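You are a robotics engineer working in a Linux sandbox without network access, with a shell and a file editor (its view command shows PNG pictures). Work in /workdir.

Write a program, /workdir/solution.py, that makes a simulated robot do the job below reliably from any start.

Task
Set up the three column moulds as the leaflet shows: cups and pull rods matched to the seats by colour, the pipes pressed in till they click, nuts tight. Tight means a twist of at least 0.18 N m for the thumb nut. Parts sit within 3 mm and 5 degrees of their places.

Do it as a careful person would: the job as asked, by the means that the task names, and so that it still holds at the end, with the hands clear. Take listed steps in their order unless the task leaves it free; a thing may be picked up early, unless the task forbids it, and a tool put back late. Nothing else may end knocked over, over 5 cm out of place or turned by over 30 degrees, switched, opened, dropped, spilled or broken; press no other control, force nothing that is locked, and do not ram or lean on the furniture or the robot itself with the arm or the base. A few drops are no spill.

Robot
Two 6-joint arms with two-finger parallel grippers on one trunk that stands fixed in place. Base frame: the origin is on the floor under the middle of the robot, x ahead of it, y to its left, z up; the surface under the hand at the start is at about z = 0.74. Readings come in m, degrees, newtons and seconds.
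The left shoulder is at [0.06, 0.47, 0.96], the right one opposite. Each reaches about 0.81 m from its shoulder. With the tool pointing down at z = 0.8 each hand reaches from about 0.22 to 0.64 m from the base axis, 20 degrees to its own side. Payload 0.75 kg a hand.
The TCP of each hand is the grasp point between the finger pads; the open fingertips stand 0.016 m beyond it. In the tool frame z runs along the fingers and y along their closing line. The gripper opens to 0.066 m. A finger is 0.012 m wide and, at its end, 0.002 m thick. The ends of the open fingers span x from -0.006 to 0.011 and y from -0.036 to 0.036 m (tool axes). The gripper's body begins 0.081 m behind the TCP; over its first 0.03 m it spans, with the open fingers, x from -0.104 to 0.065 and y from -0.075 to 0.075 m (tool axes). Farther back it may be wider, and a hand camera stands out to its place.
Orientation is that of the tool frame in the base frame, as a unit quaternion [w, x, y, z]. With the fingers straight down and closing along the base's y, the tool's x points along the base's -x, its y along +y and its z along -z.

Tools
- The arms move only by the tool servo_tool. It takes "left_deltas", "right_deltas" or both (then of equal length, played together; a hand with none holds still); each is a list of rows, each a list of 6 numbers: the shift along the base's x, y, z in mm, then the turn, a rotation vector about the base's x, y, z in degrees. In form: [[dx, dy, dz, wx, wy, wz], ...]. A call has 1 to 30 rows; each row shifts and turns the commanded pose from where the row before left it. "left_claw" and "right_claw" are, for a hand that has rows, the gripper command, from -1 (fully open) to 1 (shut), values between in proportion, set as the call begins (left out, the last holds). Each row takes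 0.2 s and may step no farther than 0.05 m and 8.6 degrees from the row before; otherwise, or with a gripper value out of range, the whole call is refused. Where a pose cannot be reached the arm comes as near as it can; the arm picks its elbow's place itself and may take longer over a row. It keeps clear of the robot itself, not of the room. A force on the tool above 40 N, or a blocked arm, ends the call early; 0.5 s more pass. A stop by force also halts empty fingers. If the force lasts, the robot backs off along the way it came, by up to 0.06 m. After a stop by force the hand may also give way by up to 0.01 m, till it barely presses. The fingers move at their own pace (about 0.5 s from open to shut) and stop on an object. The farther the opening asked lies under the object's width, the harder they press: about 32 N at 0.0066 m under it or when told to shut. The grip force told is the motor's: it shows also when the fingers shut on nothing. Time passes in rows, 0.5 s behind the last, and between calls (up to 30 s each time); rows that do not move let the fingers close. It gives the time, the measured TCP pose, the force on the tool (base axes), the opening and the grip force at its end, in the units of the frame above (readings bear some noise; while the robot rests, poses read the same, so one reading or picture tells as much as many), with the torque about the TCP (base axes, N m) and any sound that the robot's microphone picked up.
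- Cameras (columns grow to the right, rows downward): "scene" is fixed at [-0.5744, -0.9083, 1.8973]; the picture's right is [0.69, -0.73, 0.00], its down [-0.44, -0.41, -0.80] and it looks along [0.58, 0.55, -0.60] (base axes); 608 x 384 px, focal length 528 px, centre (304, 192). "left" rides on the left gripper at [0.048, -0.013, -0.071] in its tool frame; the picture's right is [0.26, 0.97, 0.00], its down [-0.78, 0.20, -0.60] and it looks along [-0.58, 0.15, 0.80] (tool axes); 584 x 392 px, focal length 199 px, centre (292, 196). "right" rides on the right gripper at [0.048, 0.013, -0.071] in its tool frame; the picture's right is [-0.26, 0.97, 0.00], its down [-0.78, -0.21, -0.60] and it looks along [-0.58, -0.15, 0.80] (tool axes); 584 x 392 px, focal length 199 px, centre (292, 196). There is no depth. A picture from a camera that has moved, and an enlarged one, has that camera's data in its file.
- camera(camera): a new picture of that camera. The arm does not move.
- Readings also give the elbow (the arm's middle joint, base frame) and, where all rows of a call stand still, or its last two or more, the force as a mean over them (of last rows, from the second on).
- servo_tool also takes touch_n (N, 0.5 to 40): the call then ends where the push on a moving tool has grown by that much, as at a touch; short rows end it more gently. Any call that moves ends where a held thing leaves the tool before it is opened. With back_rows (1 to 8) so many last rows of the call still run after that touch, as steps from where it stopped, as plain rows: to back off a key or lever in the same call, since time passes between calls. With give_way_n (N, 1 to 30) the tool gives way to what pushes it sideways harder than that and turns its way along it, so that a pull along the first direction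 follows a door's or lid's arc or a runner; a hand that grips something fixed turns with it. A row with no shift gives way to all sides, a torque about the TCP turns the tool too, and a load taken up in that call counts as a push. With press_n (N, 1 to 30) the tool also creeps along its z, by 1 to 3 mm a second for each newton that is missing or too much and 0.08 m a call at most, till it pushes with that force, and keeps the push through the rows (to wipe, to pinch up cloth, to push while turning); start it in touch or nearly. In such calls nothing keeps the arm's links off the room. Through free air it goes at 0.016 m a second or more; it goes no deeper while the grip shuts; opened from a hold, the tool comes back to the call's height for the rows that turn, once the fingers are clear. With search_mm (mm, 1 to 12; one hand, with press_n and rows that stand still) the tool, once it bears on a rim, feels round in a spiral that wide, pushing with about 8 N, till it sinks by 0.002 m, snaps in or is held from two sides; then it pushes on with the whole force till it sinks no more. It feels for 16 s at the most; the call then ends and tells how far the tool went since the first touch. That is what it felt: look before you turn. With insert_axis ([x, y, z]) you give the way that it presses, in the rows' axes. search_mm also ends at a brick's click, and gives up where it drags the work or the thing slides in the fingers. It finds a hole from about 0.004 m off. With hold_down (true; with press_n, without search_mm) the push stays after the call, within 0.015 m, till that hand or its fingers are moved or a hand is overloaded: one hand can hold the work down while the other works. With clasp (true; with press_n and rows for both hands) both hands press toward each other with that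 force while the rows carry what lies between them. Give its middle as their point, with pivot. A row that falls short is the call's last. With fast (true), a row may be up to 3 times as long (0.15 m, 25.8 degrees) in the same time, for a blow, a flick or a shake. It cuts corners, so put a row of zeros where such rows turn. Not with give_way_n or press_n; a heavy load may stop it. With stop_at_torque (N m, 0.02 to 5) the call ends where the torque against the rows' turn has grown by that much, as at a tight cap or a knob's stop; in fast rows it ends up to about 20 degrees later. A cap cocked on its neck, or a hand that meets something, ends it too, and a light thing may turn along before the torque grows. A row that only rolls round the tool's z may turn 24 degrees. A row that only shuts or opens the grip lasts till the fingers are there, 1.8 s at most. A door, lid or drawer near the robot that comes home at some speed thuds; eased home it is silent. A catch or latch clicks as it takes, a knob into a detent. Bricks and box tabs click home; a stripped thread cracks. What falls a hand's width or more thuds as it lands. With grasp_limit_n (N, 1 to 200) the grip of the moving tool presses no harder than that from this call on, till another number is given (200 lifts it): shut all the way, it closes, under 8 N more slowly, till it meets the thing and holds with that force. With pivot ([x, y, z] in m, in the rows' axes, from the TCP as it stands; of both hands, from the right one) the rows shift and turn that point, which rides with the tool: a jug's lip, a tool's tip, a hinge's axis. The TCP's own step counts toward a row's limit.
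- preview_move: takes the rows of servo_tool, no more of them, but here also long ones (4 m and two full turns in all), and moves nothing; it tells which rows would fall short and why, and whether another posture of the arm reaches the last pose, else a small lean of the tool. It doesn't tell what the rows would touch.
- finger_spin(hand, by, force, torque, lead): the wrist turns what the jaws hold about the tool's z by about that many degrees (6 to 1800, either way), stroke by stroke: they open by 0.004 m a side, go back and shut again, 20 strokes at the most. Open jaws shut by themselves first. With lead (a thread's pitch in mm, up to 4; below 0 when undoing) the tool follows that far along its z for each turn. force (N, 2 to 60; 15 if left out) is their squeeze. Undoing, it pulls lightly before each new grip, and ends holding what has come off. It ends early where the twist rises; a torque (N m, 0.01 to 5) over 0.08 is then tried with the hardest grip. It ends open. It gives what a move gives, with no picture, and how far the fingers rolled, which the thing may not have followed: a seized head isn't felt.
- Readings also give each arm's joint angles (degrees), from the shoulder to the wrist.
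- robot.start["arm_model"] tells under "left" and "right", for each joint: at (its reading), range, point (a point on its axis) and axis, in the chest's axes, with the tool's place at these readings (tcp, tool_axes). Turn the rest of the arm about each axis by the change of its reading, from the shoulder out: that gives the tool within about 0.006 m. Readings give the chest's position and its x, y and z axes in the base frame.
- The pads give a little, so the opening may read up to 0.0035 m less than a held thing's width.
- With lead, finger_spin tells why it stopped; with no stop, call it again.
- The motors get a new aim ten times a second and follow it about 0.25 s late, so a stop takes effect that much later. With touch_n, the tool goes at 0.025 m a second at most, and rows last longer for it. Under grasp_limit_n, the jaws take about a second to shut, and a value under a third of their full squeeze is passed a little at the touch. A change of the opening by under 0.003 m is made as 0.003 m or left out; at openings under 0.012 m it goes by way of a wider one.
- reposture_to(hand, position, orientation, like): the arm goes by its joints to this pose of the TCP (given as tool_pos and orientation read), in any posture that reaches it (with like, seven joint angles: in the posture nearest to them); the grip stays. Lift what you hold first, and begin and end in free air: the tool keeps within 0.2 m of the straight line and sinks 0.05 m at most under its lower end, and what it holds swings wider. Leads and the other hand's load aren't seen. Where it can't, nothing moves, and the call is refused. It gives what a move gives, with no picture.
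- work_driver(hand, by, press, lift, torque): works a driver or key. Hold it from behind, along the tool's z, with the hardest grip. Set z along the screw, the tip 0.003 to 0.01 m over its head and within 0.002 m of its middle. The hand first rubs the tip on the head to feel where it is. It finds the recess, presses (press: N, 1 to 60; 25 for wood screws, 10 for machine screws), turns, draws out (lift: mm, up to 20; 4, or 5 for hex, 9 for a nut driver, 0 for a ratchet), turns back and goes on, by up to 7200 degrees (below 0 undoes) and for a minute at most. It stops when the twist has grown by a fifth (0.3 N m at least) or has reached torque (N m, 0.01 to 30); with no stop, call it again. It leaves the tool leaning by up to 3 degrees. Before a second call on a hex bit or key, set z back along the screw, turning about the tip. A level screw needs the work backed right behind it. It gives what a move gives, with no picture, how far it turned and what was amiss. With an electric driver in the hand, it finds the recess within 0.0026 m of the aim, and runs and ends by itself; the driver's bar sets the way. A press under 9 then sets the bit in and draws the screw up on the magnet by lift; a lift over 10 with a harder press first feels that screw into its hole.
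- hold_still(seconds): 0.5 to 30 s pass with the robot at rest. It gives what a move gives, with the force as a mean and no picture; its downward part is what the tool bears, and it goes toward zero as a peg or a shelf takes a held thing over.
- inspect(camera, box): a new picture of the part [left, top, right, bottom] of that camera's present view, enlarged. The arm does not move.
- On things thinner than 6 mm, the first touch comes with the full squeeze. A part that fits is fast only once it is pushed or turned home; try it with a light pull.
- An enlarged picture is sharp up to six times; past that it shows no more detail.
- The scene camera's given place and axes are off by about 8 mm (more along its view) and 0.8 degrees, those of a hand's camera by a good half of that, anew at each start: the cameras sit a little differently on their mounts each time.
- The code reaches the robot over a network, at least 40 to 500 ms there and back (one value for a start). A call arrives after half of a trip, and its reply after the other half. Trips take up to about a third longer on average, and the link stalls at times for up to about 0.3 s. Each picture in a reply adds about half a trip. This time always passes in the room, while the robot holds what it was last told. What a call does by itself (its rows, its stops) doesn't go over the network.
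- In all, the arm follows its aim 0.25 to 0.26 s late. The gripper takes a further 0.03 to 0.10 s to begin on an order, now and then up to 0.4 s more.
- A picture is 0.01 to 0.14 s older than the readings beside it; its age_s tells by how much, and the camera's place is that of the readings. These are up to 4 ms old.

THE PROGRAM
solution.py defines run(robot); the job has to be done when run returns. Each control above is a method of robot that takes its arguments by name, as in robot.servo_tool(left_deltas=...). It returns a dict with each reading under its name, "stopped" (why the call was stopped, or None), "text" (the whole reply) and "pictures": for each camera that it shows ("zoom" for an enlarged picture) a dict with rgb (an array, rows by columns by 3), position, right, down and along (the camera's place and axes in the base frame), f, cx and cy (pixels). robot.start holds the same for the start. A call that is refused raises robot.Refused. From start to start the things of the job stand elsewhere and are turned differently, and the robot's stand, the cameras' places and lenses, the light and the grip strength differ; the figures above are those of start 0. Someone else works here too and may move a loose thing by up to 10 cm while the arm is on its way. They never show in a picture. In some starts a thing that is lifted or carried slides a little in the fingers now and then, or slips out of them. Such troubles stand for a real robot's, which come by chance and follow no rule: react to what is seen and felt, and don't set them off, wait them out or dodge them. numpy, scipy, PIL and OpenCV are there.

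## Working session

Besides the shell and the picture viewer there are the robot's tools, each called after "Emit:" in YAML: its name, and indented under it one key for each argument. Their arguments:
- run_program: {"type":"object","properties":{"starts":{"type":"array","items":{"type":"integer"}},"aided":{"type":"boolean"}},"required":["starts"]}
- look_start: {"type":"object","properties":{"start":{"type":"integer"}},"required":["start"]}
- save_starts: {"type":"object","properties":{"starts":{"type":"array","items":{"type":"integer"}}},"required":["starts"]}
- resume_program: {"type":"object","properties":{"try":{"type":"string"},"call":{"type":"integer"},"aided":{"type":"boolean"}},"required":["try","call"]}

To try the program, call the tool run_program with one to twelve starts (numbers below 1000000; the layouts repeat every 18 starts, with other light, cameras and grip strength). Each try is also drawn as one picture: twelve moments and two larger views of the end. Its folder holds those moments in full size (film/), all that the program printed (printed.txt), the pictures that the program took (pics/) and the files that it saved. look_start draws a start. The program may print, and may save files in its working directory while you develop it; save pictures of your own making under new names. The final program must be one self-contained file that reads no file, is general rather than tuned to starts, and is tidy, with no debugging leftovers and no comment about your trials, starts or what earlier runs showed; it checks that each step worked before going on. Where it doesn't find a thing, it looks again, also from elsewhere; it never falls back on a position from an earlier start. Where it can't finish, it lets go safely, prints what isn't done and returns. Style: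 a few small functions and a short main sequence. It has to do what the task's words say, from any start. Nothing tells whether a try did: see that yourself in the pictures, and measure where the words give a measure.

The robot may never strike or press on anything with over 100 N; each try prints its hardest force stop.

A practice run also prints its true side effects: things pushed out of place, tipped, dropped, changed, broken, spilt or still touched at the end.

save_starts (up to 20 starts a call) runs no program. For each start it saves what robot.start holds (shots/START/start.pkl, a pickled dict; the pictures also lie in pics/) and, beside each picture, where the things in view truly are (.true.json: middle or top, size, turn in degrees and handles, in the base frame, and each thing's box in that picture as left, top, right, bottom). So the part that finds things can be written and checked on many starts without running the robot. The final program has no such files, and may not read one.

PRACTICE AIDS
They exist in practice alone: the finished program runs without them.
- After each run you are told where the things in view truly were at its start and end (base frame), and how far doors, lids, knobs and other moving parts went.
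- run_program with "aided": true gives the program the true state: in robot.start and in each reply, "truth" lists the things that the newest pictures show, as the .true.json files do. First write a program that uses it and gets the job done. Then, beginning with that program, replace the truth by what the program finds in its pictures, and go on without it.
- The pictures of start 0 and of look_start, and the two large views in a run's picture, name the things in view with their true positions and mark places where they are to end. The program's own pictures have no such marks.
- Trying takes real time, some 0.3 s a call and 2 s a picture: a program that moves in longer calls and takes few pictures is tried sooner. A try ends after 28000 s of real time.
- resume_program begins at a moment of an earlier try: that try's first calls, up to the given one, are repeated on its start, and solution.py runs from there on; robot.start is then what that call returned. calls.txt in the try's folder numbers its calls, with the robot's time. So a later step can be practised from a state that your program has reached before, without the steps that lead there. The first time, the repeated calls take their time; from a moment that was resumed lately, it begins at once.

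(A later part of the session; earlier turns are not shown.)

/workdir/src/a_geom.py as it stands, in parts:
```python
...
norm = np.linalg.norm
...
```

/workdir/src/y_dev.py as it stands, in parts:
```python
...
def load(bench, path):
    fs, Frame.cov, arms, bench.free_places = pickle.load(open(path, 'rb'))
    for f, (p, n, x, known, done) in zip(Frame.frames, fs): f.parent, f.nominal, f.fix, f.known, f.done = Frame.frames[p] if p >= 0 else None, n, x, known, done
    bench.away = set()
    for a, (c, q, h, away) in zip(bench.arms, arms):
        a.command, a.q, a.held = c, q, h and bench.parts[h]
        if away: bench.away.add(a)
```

View /workdir/start0/pics/000_scene.png

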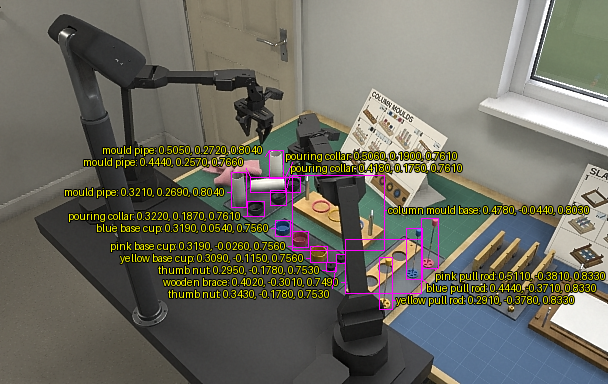

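```bash
cd /workdir; ls shots shots/0 shots/0/pics pics dev runs/010_start15 runs/010_start15/* | head -150; python3 -c "
import json
d=json.load(open('shots/0/pics/000_scene.true.json'))
for t in d['things']: print(t)
print([k for k in d])
"
```

```text
runs/010_start15/calls.pkl
runs/010_start15/calls.txt
runs/010_start15/film.png
runs/010_start15/log.txt
runs/010_start15/printed.txt
runs/010_start15/solution.py
runs/010_start15/v0000.jpg
runs/010_start15/v0003.jpg
runs/010_start15/v0005.jpg
runs/010_start15/v0016.jpg
runs/010_start15/v0018.jpg
runs/010_start15/v0020.jpg
runs/010_start15/v0030.jpg
runs/010_start15/v0031.jpg
runs/010_start15/v0034.jpg
runs/010_start15/v0036.jpg
runs/010_start15/v0042.jpg
runs/010_start15/v0045.jpg
runs/010_start15/v0047.jpg
runs/010_start15/v0065.jpg
runs/010_start15/v0068.jpg
runs/010_start15/v0070.jpg
runs/010_start15/v0080.jpg
runs/010_start15/v0082.jpg
runs/010_start15/v0084.jpg
runs/010_start15/v0094.jpg
runs/010_start15/v0095.jpg
runs/010_start15/v0098.jpg
runs/010_start15/v0100.jpg
runs/010_start15/v0106.jpg
runs/010_start15/v0109.jpg
runs/010_start15/v0111.jpg
runs/010_start15/v0131.jpg

dev:
__pycache__
kin0.py
vis0.py
vis1.py

pics:

runs/010_start15:
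calls.pkl
calls.txt
film
film.png
log.txt
pics
printed.txt
solution.py
v0000.jpg
v0003.jpg
v0005.jpg
v0016.jpg
v0018.jpg
v0020.jpg
v0030.jpg
v0031.jpg
v0034.jpg
v0036.jpg
v0042.jpg
v0045.jpg
v0047.jpg
v0065.jpg
v0068.jpg
v0070.jpg
v0080.jpg
v0082.jpg
v0084.jpg
v0094.jpg
v0095.jpg
v0098.jpg
v0100.jpg
v0106.jpg
v0109.jpg
v0111.jpg
v0131.jpg

runs/010_start15/film:
00_0s.png
01_15s.png
02_27s.png
03_50s.png
04_71s.png
05_87s.png
06_99s.png
07_120s.png
08_141s.png
09_168s.png
10_190s.png
11_215s.png

runs/010_start15/pics:
000_left.json
000_left.png
000_right.json
000_right.png
000_scene.json
000_scene.png
004_right.json
004_right.png
006_right.json
006_right.png
020_right.json
020_right.png
023_right.json
023_right.png
025_zoom.json
025_zoom.png
037_right.json
037_right.png
038_zoom.json
038_zoom.png
042_left.json
042_left.png
044_left.json
044_left.png
052_left.json
052_left.png
056_left.json
056_left.png
058_zoom.json
058_zoom.png
081_left.json
081_left.png
086_right.json
086_right.png
088_right.json
088_right.png
100_right.json
100_right.png
103_right.json
103_right.png
105_zoom.json
105_zoom.png
117_right.json
117_right.png
118_zoom.json
118_zoom.png
122_left.json
122_left.png
124_left.json
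124_left.png
131_left.json
131_left.png
135_left.json
135_left.png
137_zoom.json
137_zoom.png
{'name': 'column mould base', 'centre': [0.478, -0.044, 0.803], 'size': [0.31, 0.11, 0.127], 'yaw': -90.0, 'tilt': 0, 'foot_top_z': [0.74, 0.867], 'box': [292, 175, 384, 250]}
{'name': 'pink base cup', 'centre': [0.319, -0.026, 0.756], 'size': [0.051, 0.051, 0.024], 'yaw': 90.0, 'tilt': 0, 'foot_top_z': [0.744, 0.768], 'box': [292, 231, 308, 247]}
{'name': 'pink pull rod', 'centre': [0.511, -0.381, 0.833], 'size': [0.036, 0.036, 0.178], 'yaw': 89.0, 'tilt': 0, 'foot_top_z': [0.744, 0.922], 'box': [421, 218, 438, 268]}
{'name': 'pouring collar', 'centre': [0.322, 0.187, 0.761], 'size': [0.056, 0.056, 0.034], 'yaw': 91.0, 'tilt': 0, 'foot_top_z': [0.744, 0.778], 'box': [247, 201, 264, 216]}
{'name': 'yellow base cup', 'centre': [0.309, -0.115, 0.756], 'size': [0.051, 0.051, 0.024], 'yaw': 19.0, 'tilt': 0, 'foot_top_z': [0.744, 0.768], 'box': [310, 246, 327, 262]}
{'name': 'yellow pull rod', 'centre': [0.291, -0.378, 0.833], 'size': [0.036, 0.036, 0.178], 'yaw': 89.0, 'tilt': 0, 'foot_top_z': [0.744, 0.922], 'box': [379, 257, 392, 309]}
{'name': 'pouring collar', 'centre': [0.418, 0.175, 0.761], 'size': [0.056, 0.056, 0.034], 'yaw': -98.0, 'tilt': 0, 'foot_top_z': [0.744, 0.778], 'box': [270, 190, 286, 205]}
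{'name': 'blue base cup', 'centre': [0.319, 0.054, 0.756], 'size': [0.051, 0.051, 0.024], 'yaw': 90.0, 'tilt': 0, 'foot_top_z': [0.744, 0.768], 'box': [275, 220, 290, 236]}
{'name': 'blue pull rod', 'centre': [0.444, -0.371, 0.833], 'size': [0.036, 0.036, 0.178], 'yaw': 26.0, 'tilt': 0, 'foot_top_z': [0.744, 0.922], 'box': [406, 228, 422, 279]}
{'name': 'pouring collar', 'centre': [0.506, 0.19, 0.761], 'size': [0.056, 0.056, 0.034], 'yaw': 91.0, 'tilt': 0, 'foot_top_z': [0.744, 0.778], 'box': [285, 177, 300, 192]}
{'name': 'wooden brace', 'centre': [0.402, -0.301, 0.749], 'size': [0.3, 0.058, 0.01], 'yaw': 179.0, 'tilt': 0, 'foot_top_z': [0.744, 0.754], 'box': [345, 239, 421, 293]}
{'name': 'mould pipe', 'centre': [0.321, 0.269, 0.804], 'size': [0.044, 0.044, 0.12], 'yaw': 91.0, 'tilt': 0, 'foot_top_z': [0.744, 0.864], 'box': [231, 172, 246, 207]}
{'name': 'mould pipe', 'centre': [0.444, 0.257, 0.766], 'size': [0.044, 0.044, 0.12], 'yaw': 147.0, 'tilt': 90, 'foot_top_z': [0.744, 0.788], 'box': [250, 177, 285, 192]}
{'name': 'mould pipe', 'centre': [0.505, 0.272, 0.804], 'size': [0.044, 0.044, 0.12], 'yaw': 91.0, 'tilt': 0, 'foot_top_z': [0.744, 0.864], 'box': [269, 150, 283, 178]}
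{'name': 'thumb nut', 'centre': [0.295, -0.178, 0.753], 'size': [0.029, 0.029, 0.018], 'yaw': 90.0, 'tilt': 0, 'foot_top_z': [0.744, 0.762], 'box': [326, 262, 336, 271]}
{'name': 'thumb nut', 'centre': [0.343, -0.178, 0.753], 'size': [0.029, 0.029, 0.018], 'yaw': 90.0, 'tilt': 0, 'foot_top_z': [0.744, 0.762], 'box': [336, 254, 345, 263]}
['time_s', 'things']
```

```bash
cd /workdir; ./vw 010_start15 3 5 16 18 20 30 31 34 42 45 47 65; ./lg 010_start15 | head -120
```

```text
   look #0 left fin:0.88/69(2.0) bas:0.98/57(21.6) pip:0.95/80(2.0) pip:0.82/70(0.8) col:0.52/78(0.7) col:0.63/60(0.6) pip:0.91/51(0.9) cup:0.96/49(0.7) col:0.68/61(0.3)
   look #0 right fin:0.98/74(8.3) bas:0.62/356(19.4) cup:0.77/55(0.8) cup:0.66/52(0.2) cup:0.75/52(0.7) nut:0.75/40(1.1) nut:0.78/40(0.4) col:0.64/74(2.9)
direct pink cup 6.58
   #1 t3  L6} [ 270.9  401.6 1084.1] miss [-0.54 -0.47 -0.37 0.12 0.23 -0.74] F [3.2, -2.1, 1.8] o 66.1  
   #2 t5  R8, c: -0.98} [363.2 -79.1 804.9] miss [0.01 -0.12 0.99 -0.04 -0.57 0.24] F [-8.1, -9.3, 1.2] o 66.1  
   look #3 right fin:0.82/74(0.2) bas:0.80/312(6.6) cup:0.78/163(1.4) cup:0.72/122(1.4) cup:0.82/130(0.7) col:0.61/70(0.3)
   #4 t7  R2} [372.6 -77.1 792.4] miss [0.09 0.15 -0.15 -0.30 -0.10 0.09] F [-6.8, -8.7, 2.7] o 66.1  
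   look #5 right fin:0.81/73(0.1) bas:0.80/282(0.2) cup:0.74/185(0.3) cup:0.71/96(0.1) cup:0.82/100(0.2) col:0.73/46(0.2)
   #6 t9  R2} [372.7 -76.5 792.5] miss [-0.07 0.36 -0.51 0.22 0.10 -0.19] F [5.3, 7.2, -2.0] o 66.1  
   #7 t10  R2} [371.8 -78.3 792.3] miss [-0.07 -0.03 0.30 0.11 -0.29 -0.18] F [8.0, 9.3, -3.2] o 66.1  
   #8 t12  R4} [370.8 -79.9 773.8] miss [0.02 -0.21 0.25 -0.11 0.55 -0.17] F [-6.4, -9.5, 3.0] o 66.1  
   #9 t13  R2} [372.5 -76.  772. ] miss [0.01 -0.25 0.10 0.26 -0.37 0.16] F [-7.0, -7.8, 2.5] o 66.1  
   #10 t14  R2} [373.2 -77.9 771.5] miss [0.00 0.13 -0.46 -0.24 0.47 0.15] F [-8.1, -9.5, 2.1] o 66.1  
   #11 t16  R2} [371.8 -77.  768.7] miss [-0.00 0.12 0.11 0.25 -0.40 -0.11] F [5.4, 6.2, -1.5] o 66.1  
   #12 t17  R2} [371.7 -79.5 769.8] miss [0.09 -0.02 0.24 -0.42 0.12 0.04] F [0.6, 0.1, -5.1] o 66.1  
   #13 t18  R2} [373.  -75.6 772.1] miss [0.05 0.03 -0.46 0.09 0.08 0.16] F [-3.5, -3.3, -2.3] o 66.1  
grasp pink cup [-1.9  0.4 -2.1 -0.  -0.4  0.1]
   #14 t20  R3, c: 1.0} [373.2 -75.4 772.6] miss [-0.03 -0.02 -0.47 0.30 0.07 0.11] F [-0.29, -0.19, -0.34] o 49.8  
   #15 t21  R4} [371.6 -76.9 804.1] miss [-0.01 0.46 -0.07 -0.02 0.34 0.01] F [-1.5, -1.6, -3.6] o 49.8  
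   look #16 right bas:0.83/277(0.2) cup:0.74/221(1.3) cup:0.71/103(0.2) cup:0.89/70(0.2) col:0.70/34(0.3)
in hand pink cup [-2.6  2.2 -1.9  0.6 -1.   0.3]
   pink cup est [366.1 -76.8 788.5] tilt 1.3 true [366. -77. 788.] 90.0 1
   #17 t27  R20} [497.8 -41.4 822.7] miss [-0.19 1.75 -3.89 0.28 3.73 -0.28] F [-11.3, -11.0, 0.2] o 49.8  
   look #18 right bas:0.71/240(1.5) cup:0.58/215(0.1) cup:0.88/23(0.3) col:0.61/63(0.2) cup:0.77/83(0.9)
   #19 t29  R3} [496.7 -40.7 802.1] miss [-0.02 0.58 -0.38 0.17 -0.18 -0.09] F [12.2, 12.2, -3.8] o 49.8  
   look #20 right bas:0.62/317(0.6) cup:0.65/431(0.1)
   #21 t31  R1} [497.8 -42.1 801.9] miss [-0.03 0.16 -0.43 -0.36 0.18 0.16] F [0.1, -0.3, -0.1] o 49.8  
   #22 t32  R2} [496.5 -42.3 801.5] miss [-0.04 0.02 -0.31 -0.07 0.44 0.16] F [7.0, 6.1, 0.4] o 49.8  
   #23 t33  R2} [494.6 -41.3 798.4] miss [-0.00 -0.05 0.45 0.45 -0.37 -0.21] F [7.9, 7.3, -0.6] o 49.8  
   #24 t34  R2} [495.  -42.4 798.2] miss [0.03 0.03 0.31 0.01 -0.09 -0.17] F [-3.7, -4.5, -1.4] o 49.8  
   #25 t36  R2} [496.1 -42.9 799.1] miss [0.03 0.00 0.20 -0.37 -0.04 0.33] F [-5.3, -6.2, -2.2] o 49.8  
   #26 t37  R2} [496.3 -41.4 800. ] miss [0.03 0.02 0.02 -0.07 -0.15 -0.02] F [5.9, 6.5, -3.2] o 49.8  
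lined up pink cup [ -0.4   0.2  11.8   0.1   0.1 -29.9]
   pink cup est [502.9 -29.6 786.2] tilt 0.1 true [501. -29. 786.] -119.0 2
   #27 t39  R7} [497.4 -38.8 796.1] miss [0.02 -1.35 0.50 0.40 -0.41 0.05] F [-6.0, -5.2, 3.4] o 49.8  
seated [ -3.6   1.4   8.1   0.3   1.3 -30.1]
   pink cup est [503.9 -26.6 782.6] tilt 1.3 true [502. -26. 782.] -119.0 3
   base est [ 501. -102.  803.] tilt 0.1 true [ 501. -102.  803.] -89.0 0
   #28 t41  R3, c: -0.79} [497.5 -38.4 795.1] miss [0.07 -1.25 0.53 0.33 -0.63 0.11] F [4.43, 4.3, -0.4] o 59.9  
   #29 t42  R4} [496.3 -36.9 831.7] miss [-0.03 -0.01 -0.13 0.50 0.12 -0.34] F [-0.6, -0.1, -4.1] o 59.9  
   look #30 right fin:0.92/72(0.1) bas:0.73/265(0.6) cup:0.49/143(3.3) cup:0.82/49(0.3) col:0.64/92(0.4) cup:0.83/81(0.5)
seen [ -1.3   3.7   9.5   0.    1.2 -30.1]
   pink cup est [506.3 -28.9 783.9] tilt 1.2 true [503. -31. 776.] -116.0 0
   base est [ 501. -102.  803.] tilt 0.1 true [ 501. -102.  803.] -89.0 0
   look #31 right fin:0.89/123(0.2) bas:0.60/282(0.2) cup:0.38/437(0.2)
direct pipe 1.75
   #32 t50  R27} [ 267.5 -394.  1095.2] miss [0.20 0.71 -3.67 0.47 2.99 0.18] F [4.7, 1.6, 3.0] o 59.9  
   #33 t53  L10, c: -0.76} [408.5 227.5 899.8] miss [-0.11 0.44 0.54 0.43 -0.41 0.39] F [-9.9, 5.1, -0.3] o 58.0  
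   look #34 left fin:0.96/68(0.1) bas:1.00/16(3.6) pip:0.83/78(0.4) pip:0.79/105(0.9) col:0.67/37(0.5) col:0.78/113(0.3) pip:0.98/14(0.7) col:0.66/79(0.2)
   #35 t55  L2} [409.9 224.9 886.3] miss [0.18 0.35 -0.70 0.01 0.52 -0.21] F [1.1, -0.8, 3.1] o 58.0  
   look #36 left fin:0.99/68(0.0) bas:0.92/12(0.2) pip:0.77/82(0.3) pip:0.80/100(0.1) col:0.65/31(0.2) col:0.77/118(0.1) col:0.70/70(0.4)
   #37 t57  L2} [408.5 224.2 881.8] miss [0.02 0.30 0.14 -0.08 -0.46 0.07] F [9.3, -7.7, -1.0] o 58.0  
   #38 t59  L4} [408.2 224.9 860.3] miss [-0.06 -0.31 0.19 0.18 0.07 0.17] F [1.0, -0.5, 2.1] o 58.0  
   #39 t60  L2} [408.2 224.6 855.3] miss [-0.03 0.27 -0.17 0.03 0.22 0.00] F [-7.8, 5.4, 0.6] o 58.0  
grasp pipe [-0.4 -0.1  1.1 -0.   0.3  0. ]
   #40 t62  L3, c: 1.0} [408.8 224.2 855.2] miss [-0.01 0.43 -0.46 -0.00 0.34 -0.12] F [-6.9, 5.06, 1.79] o 42.6  
   #41 t63  L4} [408.9 223.1 887.1] miss [0.09 0.61 -0.46 -0.40 0.08 0.01] F [0.0, -0.2, -3.3] o 42.6  
   look #42 left pip:0.44/94(0.2) pip:0.85/80(0.3) col:0.79/119(0.1) col:0.73/68(0.3)
in hand pipe [ 0.1 -0.1  1.1 -0.   0.1 -0.1]
   pipe est [400.6 228.8 834.4] tilt 1.0 true [401. 228. 836.] 85.0 0
   #43 t71  L30} [ 448.    23.4 1161.4] miss [-0.09 -11.57 -24.06 1.41 34.78 -3.35] F [0.6, -0.4, 2.0] o 42.6  
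   #44 t73  L6} [496.5 -31.4 933.2] miss [-0.20 0.49 -1.34 0.34 1.60 -0.52] F [0.5, 0.0, 2.5] o 42.6  
   look #45 left bas:0.70/279(1.1) pip:0.51/94(0.7) cup:0.19/25(0.1) cup:0.95/43(0.2) col:0.75/25(0.3)
   #46 t75  L3} [497.4 -28.  913.7] miss [0.04 0.05 0.34 0.21 0.19 0.13] F [0.0, -2.5, 2.4] o 42.6  
   look #47 left bas:0.69/379(0.1) pip:0.55/191(0.4) cup:0.45/33(0.1)
   #48 t77  L1} [498.  -30.7 914.6] miss [0.08 -0.07 -0.19 -0.55 0.03 0.47] F [1.7, -2.5, 1.3] o 42.6  
   #49 t78  L2} [497.6 -29.1 910.2] miss [0.12 -0.08 0.35 -0.42 -0.17 0.04] F [-0.1, -0.6, 1.8] o 42.6  
   #50 t79  L2} [499.6 -28.2 912.5] miss [0.09 -0.11 -0.03 0.57 0.07 -0.31] F [-8.6, 9.1, -1.7] o 42.6  
   #51 t81  L2} [498.  -30.3 910.5] miss [-0.08 0.31 -0.52 0.33 0.42 -0.45] F [-9.3, 10.2, -1.3] o 42.6  
lined up pipe [ 0.1 -0.1 25.1 -0.2  0.1  0.2]
   pipe est [506.1 -30.7 859.1] tilt 1.4 true [506. -31. 861.] -117.0 1
   #52 t82  L4} [496.1 -30.1 899.9] miss [-0.09 -0.10 0.89 -0.24 -0.86 0.29] F [1.8, -3.5, 1.1] o 42.6  
lowered [ 1.1 -1.1 14.6  0.1 -0.1 -0.1]
   pipe est [504.6 -30.6 848.6] tilt 1.1 true [505. -31. 850.] -118.0 1
   pink cup est [506.4 -28.9 783.8] tilt 1.2 true [503. -31. 776.] -116.0 0
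   base est [ 501. -102.  803.] tilt 0.1 true [ 501. -102.  803.] -89.0 0
   #53 t84  L3} [497.7 -31.5 900. ] miss [-0.05 -0.21 0.13 -0.31 -0.54 0.28] F [-3.5, 2.6, 0.3] o 42.6  
lowered [ 1.9  2.1 14.8  0.6 -0.3 -0.1]
   pipe est [506.6 -32.3 848.8] tilt 0.9 true [507. -33. 850.] -117.0 2
   pink cup est [506.4 -28.9 783.8] tilt 1.2 true [503. -31. 776.] -116.0 0
   base est [ 501. -102.  803.] tilt 0.1 true [ 501. -102.  803.] -89.0 0
   #54 t85  L4} [497.9 -31.9 897.1] miss [-0.06 -0.37 0.13 -0.28 -0.65 0.11] F [0.1, -0.6, 4.6] o 42.6  
lowered [ 2.3  2.9 12.   0.8 -0.4  0. ]
   pipe est [507.1 -32.8 845.9] tilt 0.8 true [507. -34. 848.] -117.0 2
   pink cup est [506.4 -28.9 783.8] tilt 1.2 true [503. -30. 776.] -116.0 0
   base est [ 501. -102.  803.] tilt 0.1 true [ 501. -102.  803.] -89.0 0
   #55 t87  L6} [497.6 -31.6 896.7] miss [-0.04 -0.59 -0.22 -0.30 0.06 0.25] F [0.95, -1.9, 12.3] o 42.6  
pressed 5 [ 2.2  2.3 11.6  0.7 -0.4 -0.2]
   pipe est [506.7 -32.4 845.6] tilt 0.9 true [507. -33. 847.] -117.0 2
   pink cup est [506.4 -28.9 783.8] tilt 1.2 true [503. -30. 776.] -116.0 1
   base est [ 501. -102.  803.] tilt 0.1 true [ 501. -102.  803.] -89.0 0
   #56 t89  L6} [497.  -30.8 896.4] miss [-0.07 -0.65 -0.17 -0.07 0.36 0.18] F [1.66, -2.25, 17.57] o 42.6  
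pressed 10 [ 1.3  0.9 11.2  0.5 -0.1 -0.3]
   pipe est [506.  -31.4 845.2] tilt 1.0 true [507. -33. 847.] -117.0 3
   pink cup est [506.4 -28.9 783.8] tilt 1.2 true [504. -30. 776.] -116.0 1
   base est [ 501. -102.  803.] tilt 0.1 true [ 501. -102.  803.] -89.0 0
   #57 t91  L6} [495.4 -29.3 896. ] miss [-0.06 -0.71 -0.27 -0.07 1.27 0.44] F [-2.33, 1.99, 23.75] o 42.6  
pressed 15 [ 0.4 -2.5 10.7 -0.2  0.2 -0.6]
   pipe est [503.8 -29.5 844.7] tilt 1.4 true [506. -32. 847.] -117.0 4
   pink cup est [506.4 -28.9 783.8] tilt 1.2 true [504. -30. 776.] -116.0 1
   base est [ 501. -102.  803.] tilt 0.1 true [ 501. -102.  803.] -89.0 0
   #58 t93  L6} [492.9 -26.4 891.7] miss [-0.04 -0.71 0.14 -0.04 2.02 0.60] F [0.9, -2.39, 28.15] o 42.6  
pressed 20 [-1.5 -8.2  6.2 -1.2  0.6 -0.9]
   pipe est [500.5 -25.9 840.3] tilt 2.3 true [504. -30. 846.] -116.0 7
   pink cup est [506.4 -28.9 783.8] tilt 1.2 true [504. -30. 776.] -116.0 1
   base est [ 501. -102.  803.] tilt 0.1 true [ 501. -102.  803.] -89.0 0
   #59 t95  L6} [486.3 -17.4 864.8] miss [-0.05 0.53 1.77 0.60 2.80 0.06] F [3.79, -4.21, 22.54] o 42.6  
pressed 25 [ -8.  -25.1 -21.   -4.7   2.   -0.8]
   pipe est [491.5 -14.4 813. ] tilt 5.9 true [497. -22. 830.] -115.0 8
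   pink cup est [506.4 -28.9 783.8] tilt 1.2 true [502. -29. 778.] -115.0 5
   base est [ 501. -102.  803.] tilt 0.1 true [ 501. -102.  803.] -89.0 0
   #60 t97  L6} [486.4 -17.1 864.7] miss [-0.01 0.59 1.65 0.58 3.00 0.04] F [-0.04, -1.11, 25.96] o 42.6  
pressed 30 [ -8.3 -25.5 -21.1  -4.8   2.   -0.8]
   pipe est [491.5 -14.1 812.9] tilt 6.0 true [497. -22. 830.] -115.0 9
   pink cup est [506.4 -28.9 783.8] tilt 1.2 true [502. -29. 778.] -115.0 5
   base est [ 501. -102.  803.] tilt 0.1 true [ 501. -102.  803.] -89.0 0
   #61 t99  L6} [487.9 -18.1 864.5] miss [0.11 0.91 1.17 0.19 2.98 0.09] F [-4.53, 3.77, 16.85] o 42.6  
pressed 20 [ -7.4 -23.5 -21.2  -4.7   1.6  -0.6]
   pipe est [492.9 -15.4 812.8] tilt 5.8 true [498. -23. 830.] -115.0 8
   pink cup est [506.4 -28.9 783.8] tilt 1.2 true [502. -29. 777.] -115.0 3
```

View /workdir/tmp/a.png

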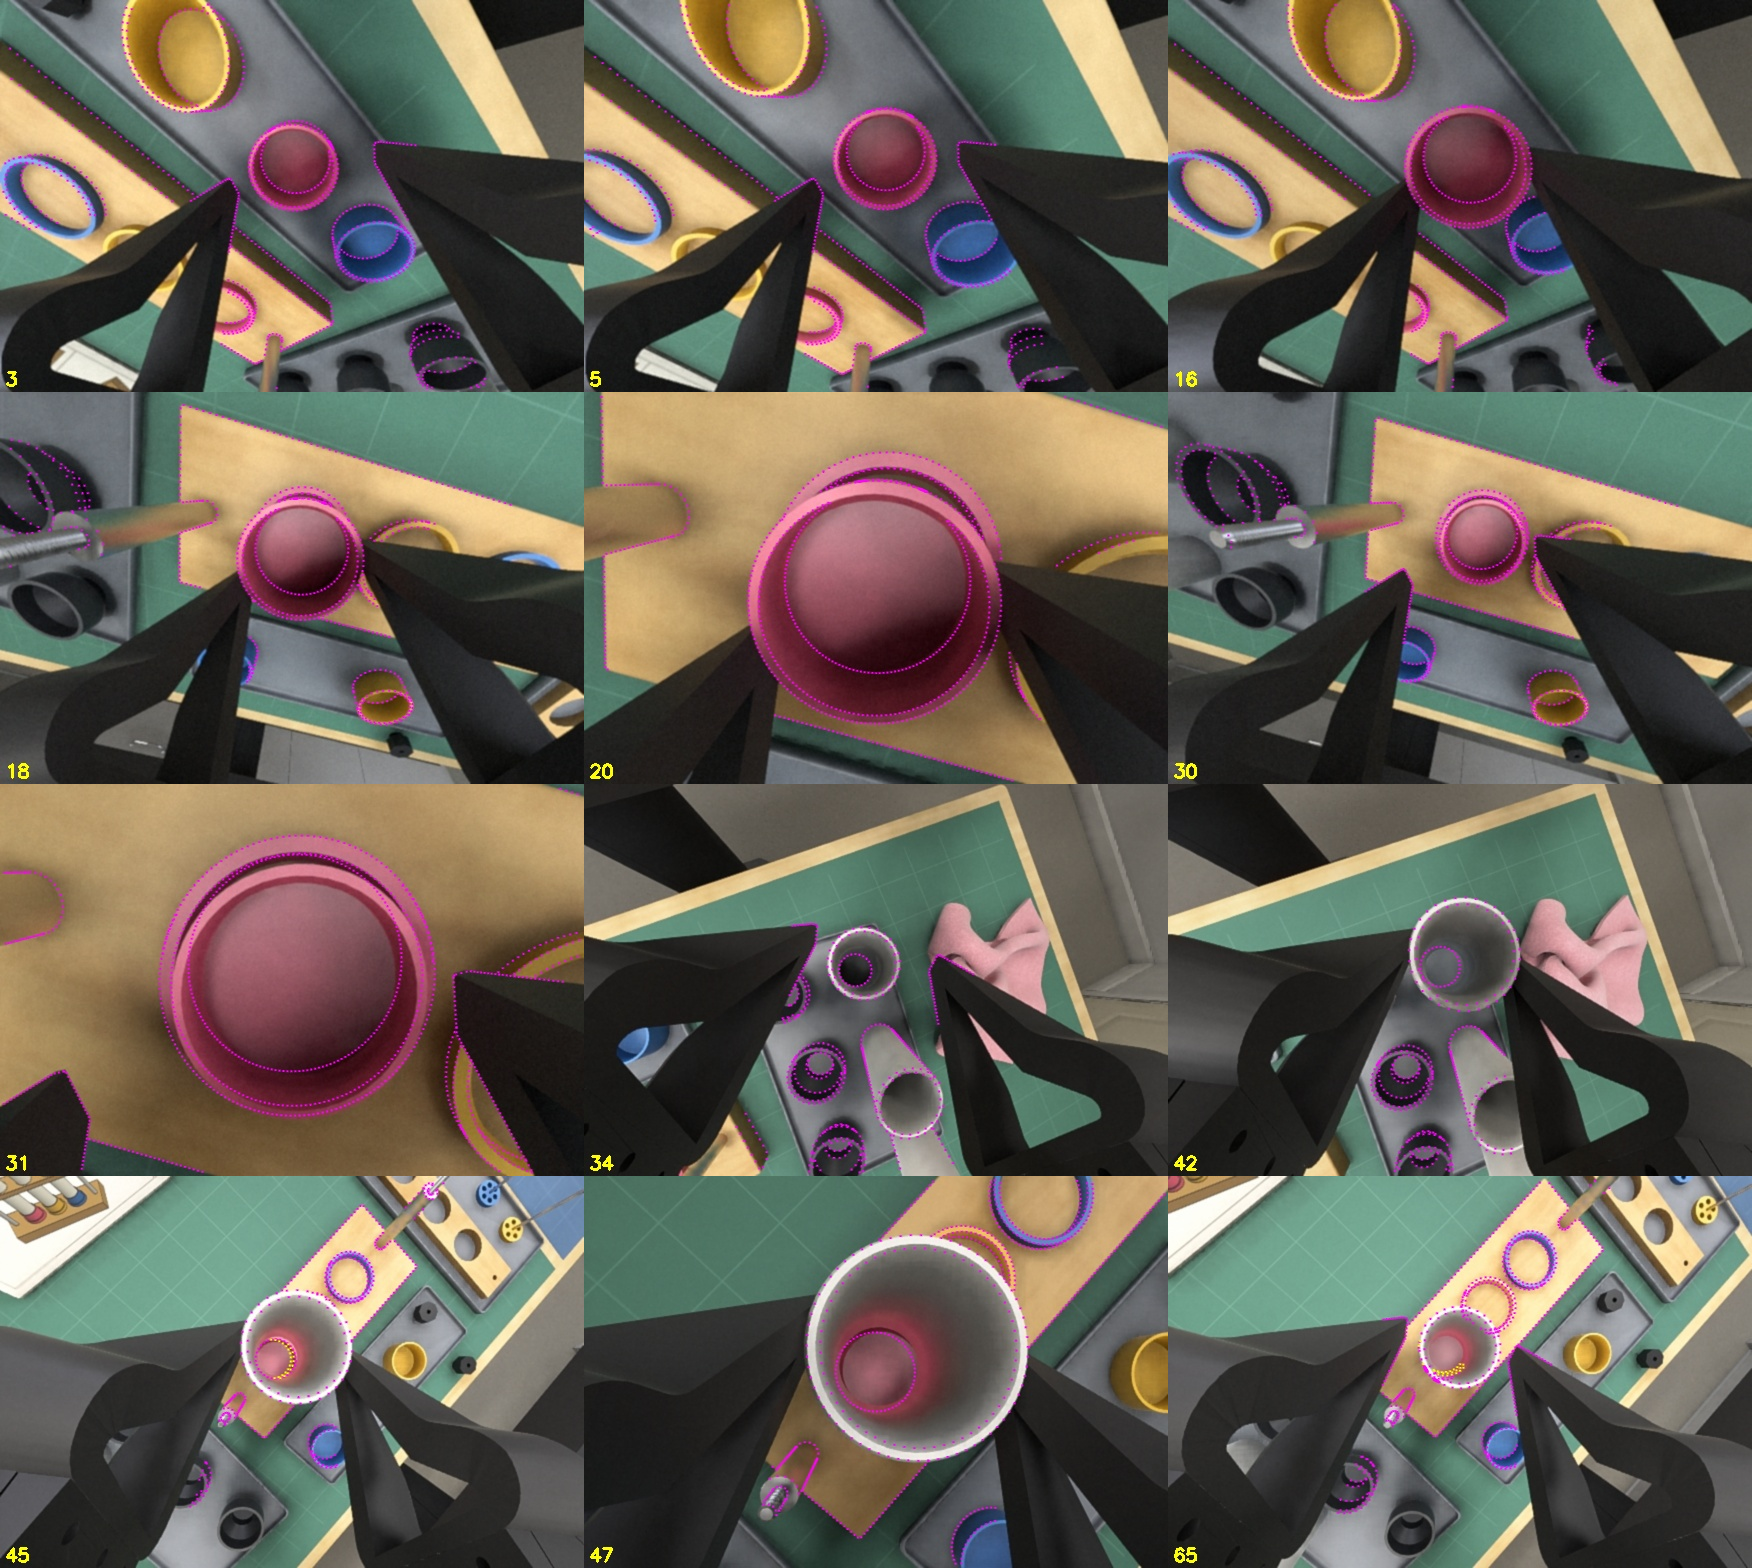

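```bash
cd /workdir
python3 - <<'E'
import json,numpy as np
for s in range(18):
    T=json.load(open(f'/workdir/shots/{s}/pics/000_scene.true.json'))['things']
    b=[t for t in T if t['name'].endswith('base')][0]; c=np.array(b['centre'][:2]); a=np.radians(b['yaw']); u=np.array([np.cos(a),np.sin(a)]); v=np.array([-u[1],u[0]])
    L,R=np.array([.06,.47]),np.array([.06,-.47])
    f=lambda x:(np.linalg.norm(c+u*x+v*.003-L),np.linalg.norm(c+u*x+v*.003-R))
    br=[t for t in T if 'brace' in t['name']][0]
    print(s,c,b['yaw'],' '.join('%s %.2f/%.2f'%(n,*f(x)) for n,x in (('Lpost',-.137),('pink',-.072),('yel',0),('blue',.072),('Rpost',.137))),'brace',br['centre'][:2],br['yaw'])
E
python3 - <<'E'
from PIL import Image
import json
print(Image.open('/workdir/runs/010_start15/pics/025_zoom.png').size, json.load(open('/workdir/runs/010_start15/pics/025_zoom.json')))
E
cat tmp/mock.py | head -50
```

```text
0 [ 0.478 -0.044] -90.0 Lpost 0.57/0.70 pink 0.61/0.65 yel 0.66/0.60 blue 0.72/0.55 Rpost 0.78/0.51 brace [0.402, -0.301] 179.0
1 [ 0.512 -0.115] -84.0 Lpost 0.63/0.66 pink 0.68/0.62 yel 0.74/0.58 blue 0.80/0.54 Rpost 0.86/0.52 brace [0.459, -0.348] 180.0
2 [ 0.509 -0.118] -85.0 Lpost 0.63/0.66 pink 0.68/0.62 yel 0.74/0.57 blue 0.80/0.54 Rpost 0.86/0.51 brace [0.479, -0.347] 178.0
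3 [ 0.523 -0.119] -84.0 Lpost 0.64/0.66 pink 0.69/0.62 yel 0.75/0.58 blue 0.81/0.55 Rpost 0.87/0.53 brace [0.44, -0.351] 180.0
4 [ 0.519 -0.059] -99.0 Lpost 0.62/0.73 pink 0.66/0.68 yel 0.70/0.62 blue 0.75/0.56 Rpost 0.80/0.52 brace [0.49, -0.29] 180.0
5 [0.522 0.052] -95.0 Lpost 0.55/0.81 pink 0.58/0.76 yel 0.63/0.70 blue 0.67/0.64 Rpost 0.72/0.59 brace [0.485, -0.198] -178.0
6 [ 0.554 -0.103] -85.0 Lpost 0.65/0.70 pink 0.70/0.66 yel 0.76/0.62 blue 0.82/0.58 Rpost 0.87/0.56 brace [0.525, -0.352] -173.0
7 [ 0.51  -0.111] -92.0 Lpost 0.64/0.67 pink 0.68/0.63 yel 0.74/0.58 blue 0.79/0.53 Rpost 0.85/0.50 brace [0.452, -0.343] -178.0
8 [ 0.495 -0.014] -92.0 Lpost 0.56/0.74 pink 0.60/0.69 yel 0.65/0.63 blue 0.71/0.58 Rpost 0.76/0.54 brace [0.459, -0.248] 180.0
9 [ 0.525 -0.103] -91.0 Lpost 0.64/0.69 pink 0.69/0.64 yel 0.74/0.59 blue 0.80/0.55 Rpost 0.85/0.52 brace [0.474, -0.344] 177.0
10 [ 0.5   -0.124] -87.0 Lpost 0.63/0.65 pink 0.68/0.61 yel 0.74/0.56 blue 0.80/0.52 Rpost 0.86/0.50 brace [0.459, -0.348] 180.0
11 [ 0.519 -0.118] -95.0 Lpost 0.65/0.68 pink 0.70/0.63 yel 0.75/0.58 blue 0.80/0.53 Rpost 0.85/0.50 brace [0.449, -0.347] -178.0
12 [ 0.505 -0.107] -91.0 Lpost 0.63/0.67 pink 0.68/0.63 yel 0.73/0.58 blue 0.79/0.53 Rpost 0.84/0.50 brace [0.5, -0.345] 178.0
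13 [ 0.457 -0.046] -88.0 Lpost 0.55/0.69 pink 0.60/0.64 yel 0.65/0.58 blue 0.71/0.53 Rpost 0.77/0.50 brace [0.435, -0.303] 176.0
14 [ 0.529 -0.111] -92.0 Lpost 0.65/0.69 pink 0.70/0.64 yel 0.75/0.59 blue 0.80/0.55 Rpost 0.86/0.52 brace [0.505, -0.345] 178.0
15 [ 0.501 -0.102] -89.0 Lpost 0.62/0.67 pink 0.67/0.62 yel 0.72/0.58 blue 0.78/0.53 Rpost 0.84/0.50 brace [0.485, -0.346] -179.0
16 [0.499 0.054] -87.0 Lpost 0.52/0.79 pink 0.56/0.74 yel 0.61/0.69 blue 0.66/0.64 Rpost 0.71/0.59 brace [0.494, -0.194] -178.0
17 [ 0.524 -0.115] -94.0 Lpost 0.65/0.68 pink 0.70/0.64 yel 0.75/0.59 blue 0.80/0.54 Rpost 0.85/0.51 brace [0.44, -0.35] -179.0
(584, 392) {'position': [0.5339, -0.0366, 0.88], 'right': [0.2852, -0.9539, -0.0928], 'down': [-0.8401, -0.2954, 0.4549], 'along': [-0.4614, -0.0517, -0.8857], 'f': 397.4, 'cx': 274.0, 'cy': 268.0, 'age_s': 0.029}
# plans only: prints the chosen arm/lean for each layout
import sys,json,pickle,time,os
os.chdir('/workdir/tmp');exec(open('/workdir/solution.py').read())
class R:
    Refused=Exception
def plan(b,part,target,entry,fussy=1,src=None):
    t=time.time();c,p=b.choose(part,part.pose() if src is None else src,target,entry,fussy)
    if not p: return '--'
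    return '%s%+.0f(%.1f)'%(p[0].side[0],np.degrees(np.arctan2(-p[1][Z,X],-p[1][Z,Z])),c)
for st in map(int,sys.argv[1:]):
    Frame.frames,Frame.cov=[],np.zeros((0,0));t0=time.time()
    r=R();r.start=pickle.load(open(f'/workdir/shots/{st}/start.pkl','rb'));b=Bench(r)
    seed(b,json.load(open(f'/workdir/shots/{st%18}/pics/000_scene.true.json'))['things']);B=b.base.pose();out=[]
    relay=min(b.free_places,key=lambda T:abs(T[Y,3]))
    def do(part,T,entry):
        s=plan(b,part,T,entry)
        if s=='--' or float(s.split('(')[1][:-1])>8: s+='['+plan(b,part,relay,0,.2)+' '+plan(b,part,T,entry,1,relay)+']'
        out.append(s);part.put(None,T,spread(0,0))
    at=lambda x,z:B@shift(x*MM,ROW_Y*MM,z*MM);xs=list(SEAT_X.values())
    for c,x in zip(b.cups,xs): do(c,at(x,23),.008)
    out.append('|')
    for p,x in zip(sorted(b.pipes,key=lambda p:(p.pose()[Z,Z]<.5,p.middle()[X])),xs[::-1]): do(p,at(x,25),.022)
    out.append('|');do(b.brace,at(0,105),.04);out.append('|')
    for p,x in zip(b.nuts,POST_X): do(p,at(x,115),.012)
    out.append('|')
    for p,x in zip(b.rods,xs): do(p,at(x,25),.12)
    out.append('|')
    for p,x in zip(sorted(b.collars,key=lambda p:p.middle()[X]),xs[::-1]): do(p,at(x,135),.068)
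    print(st,' '.join(out),'%.0fs'%(time.time()-t0))
```

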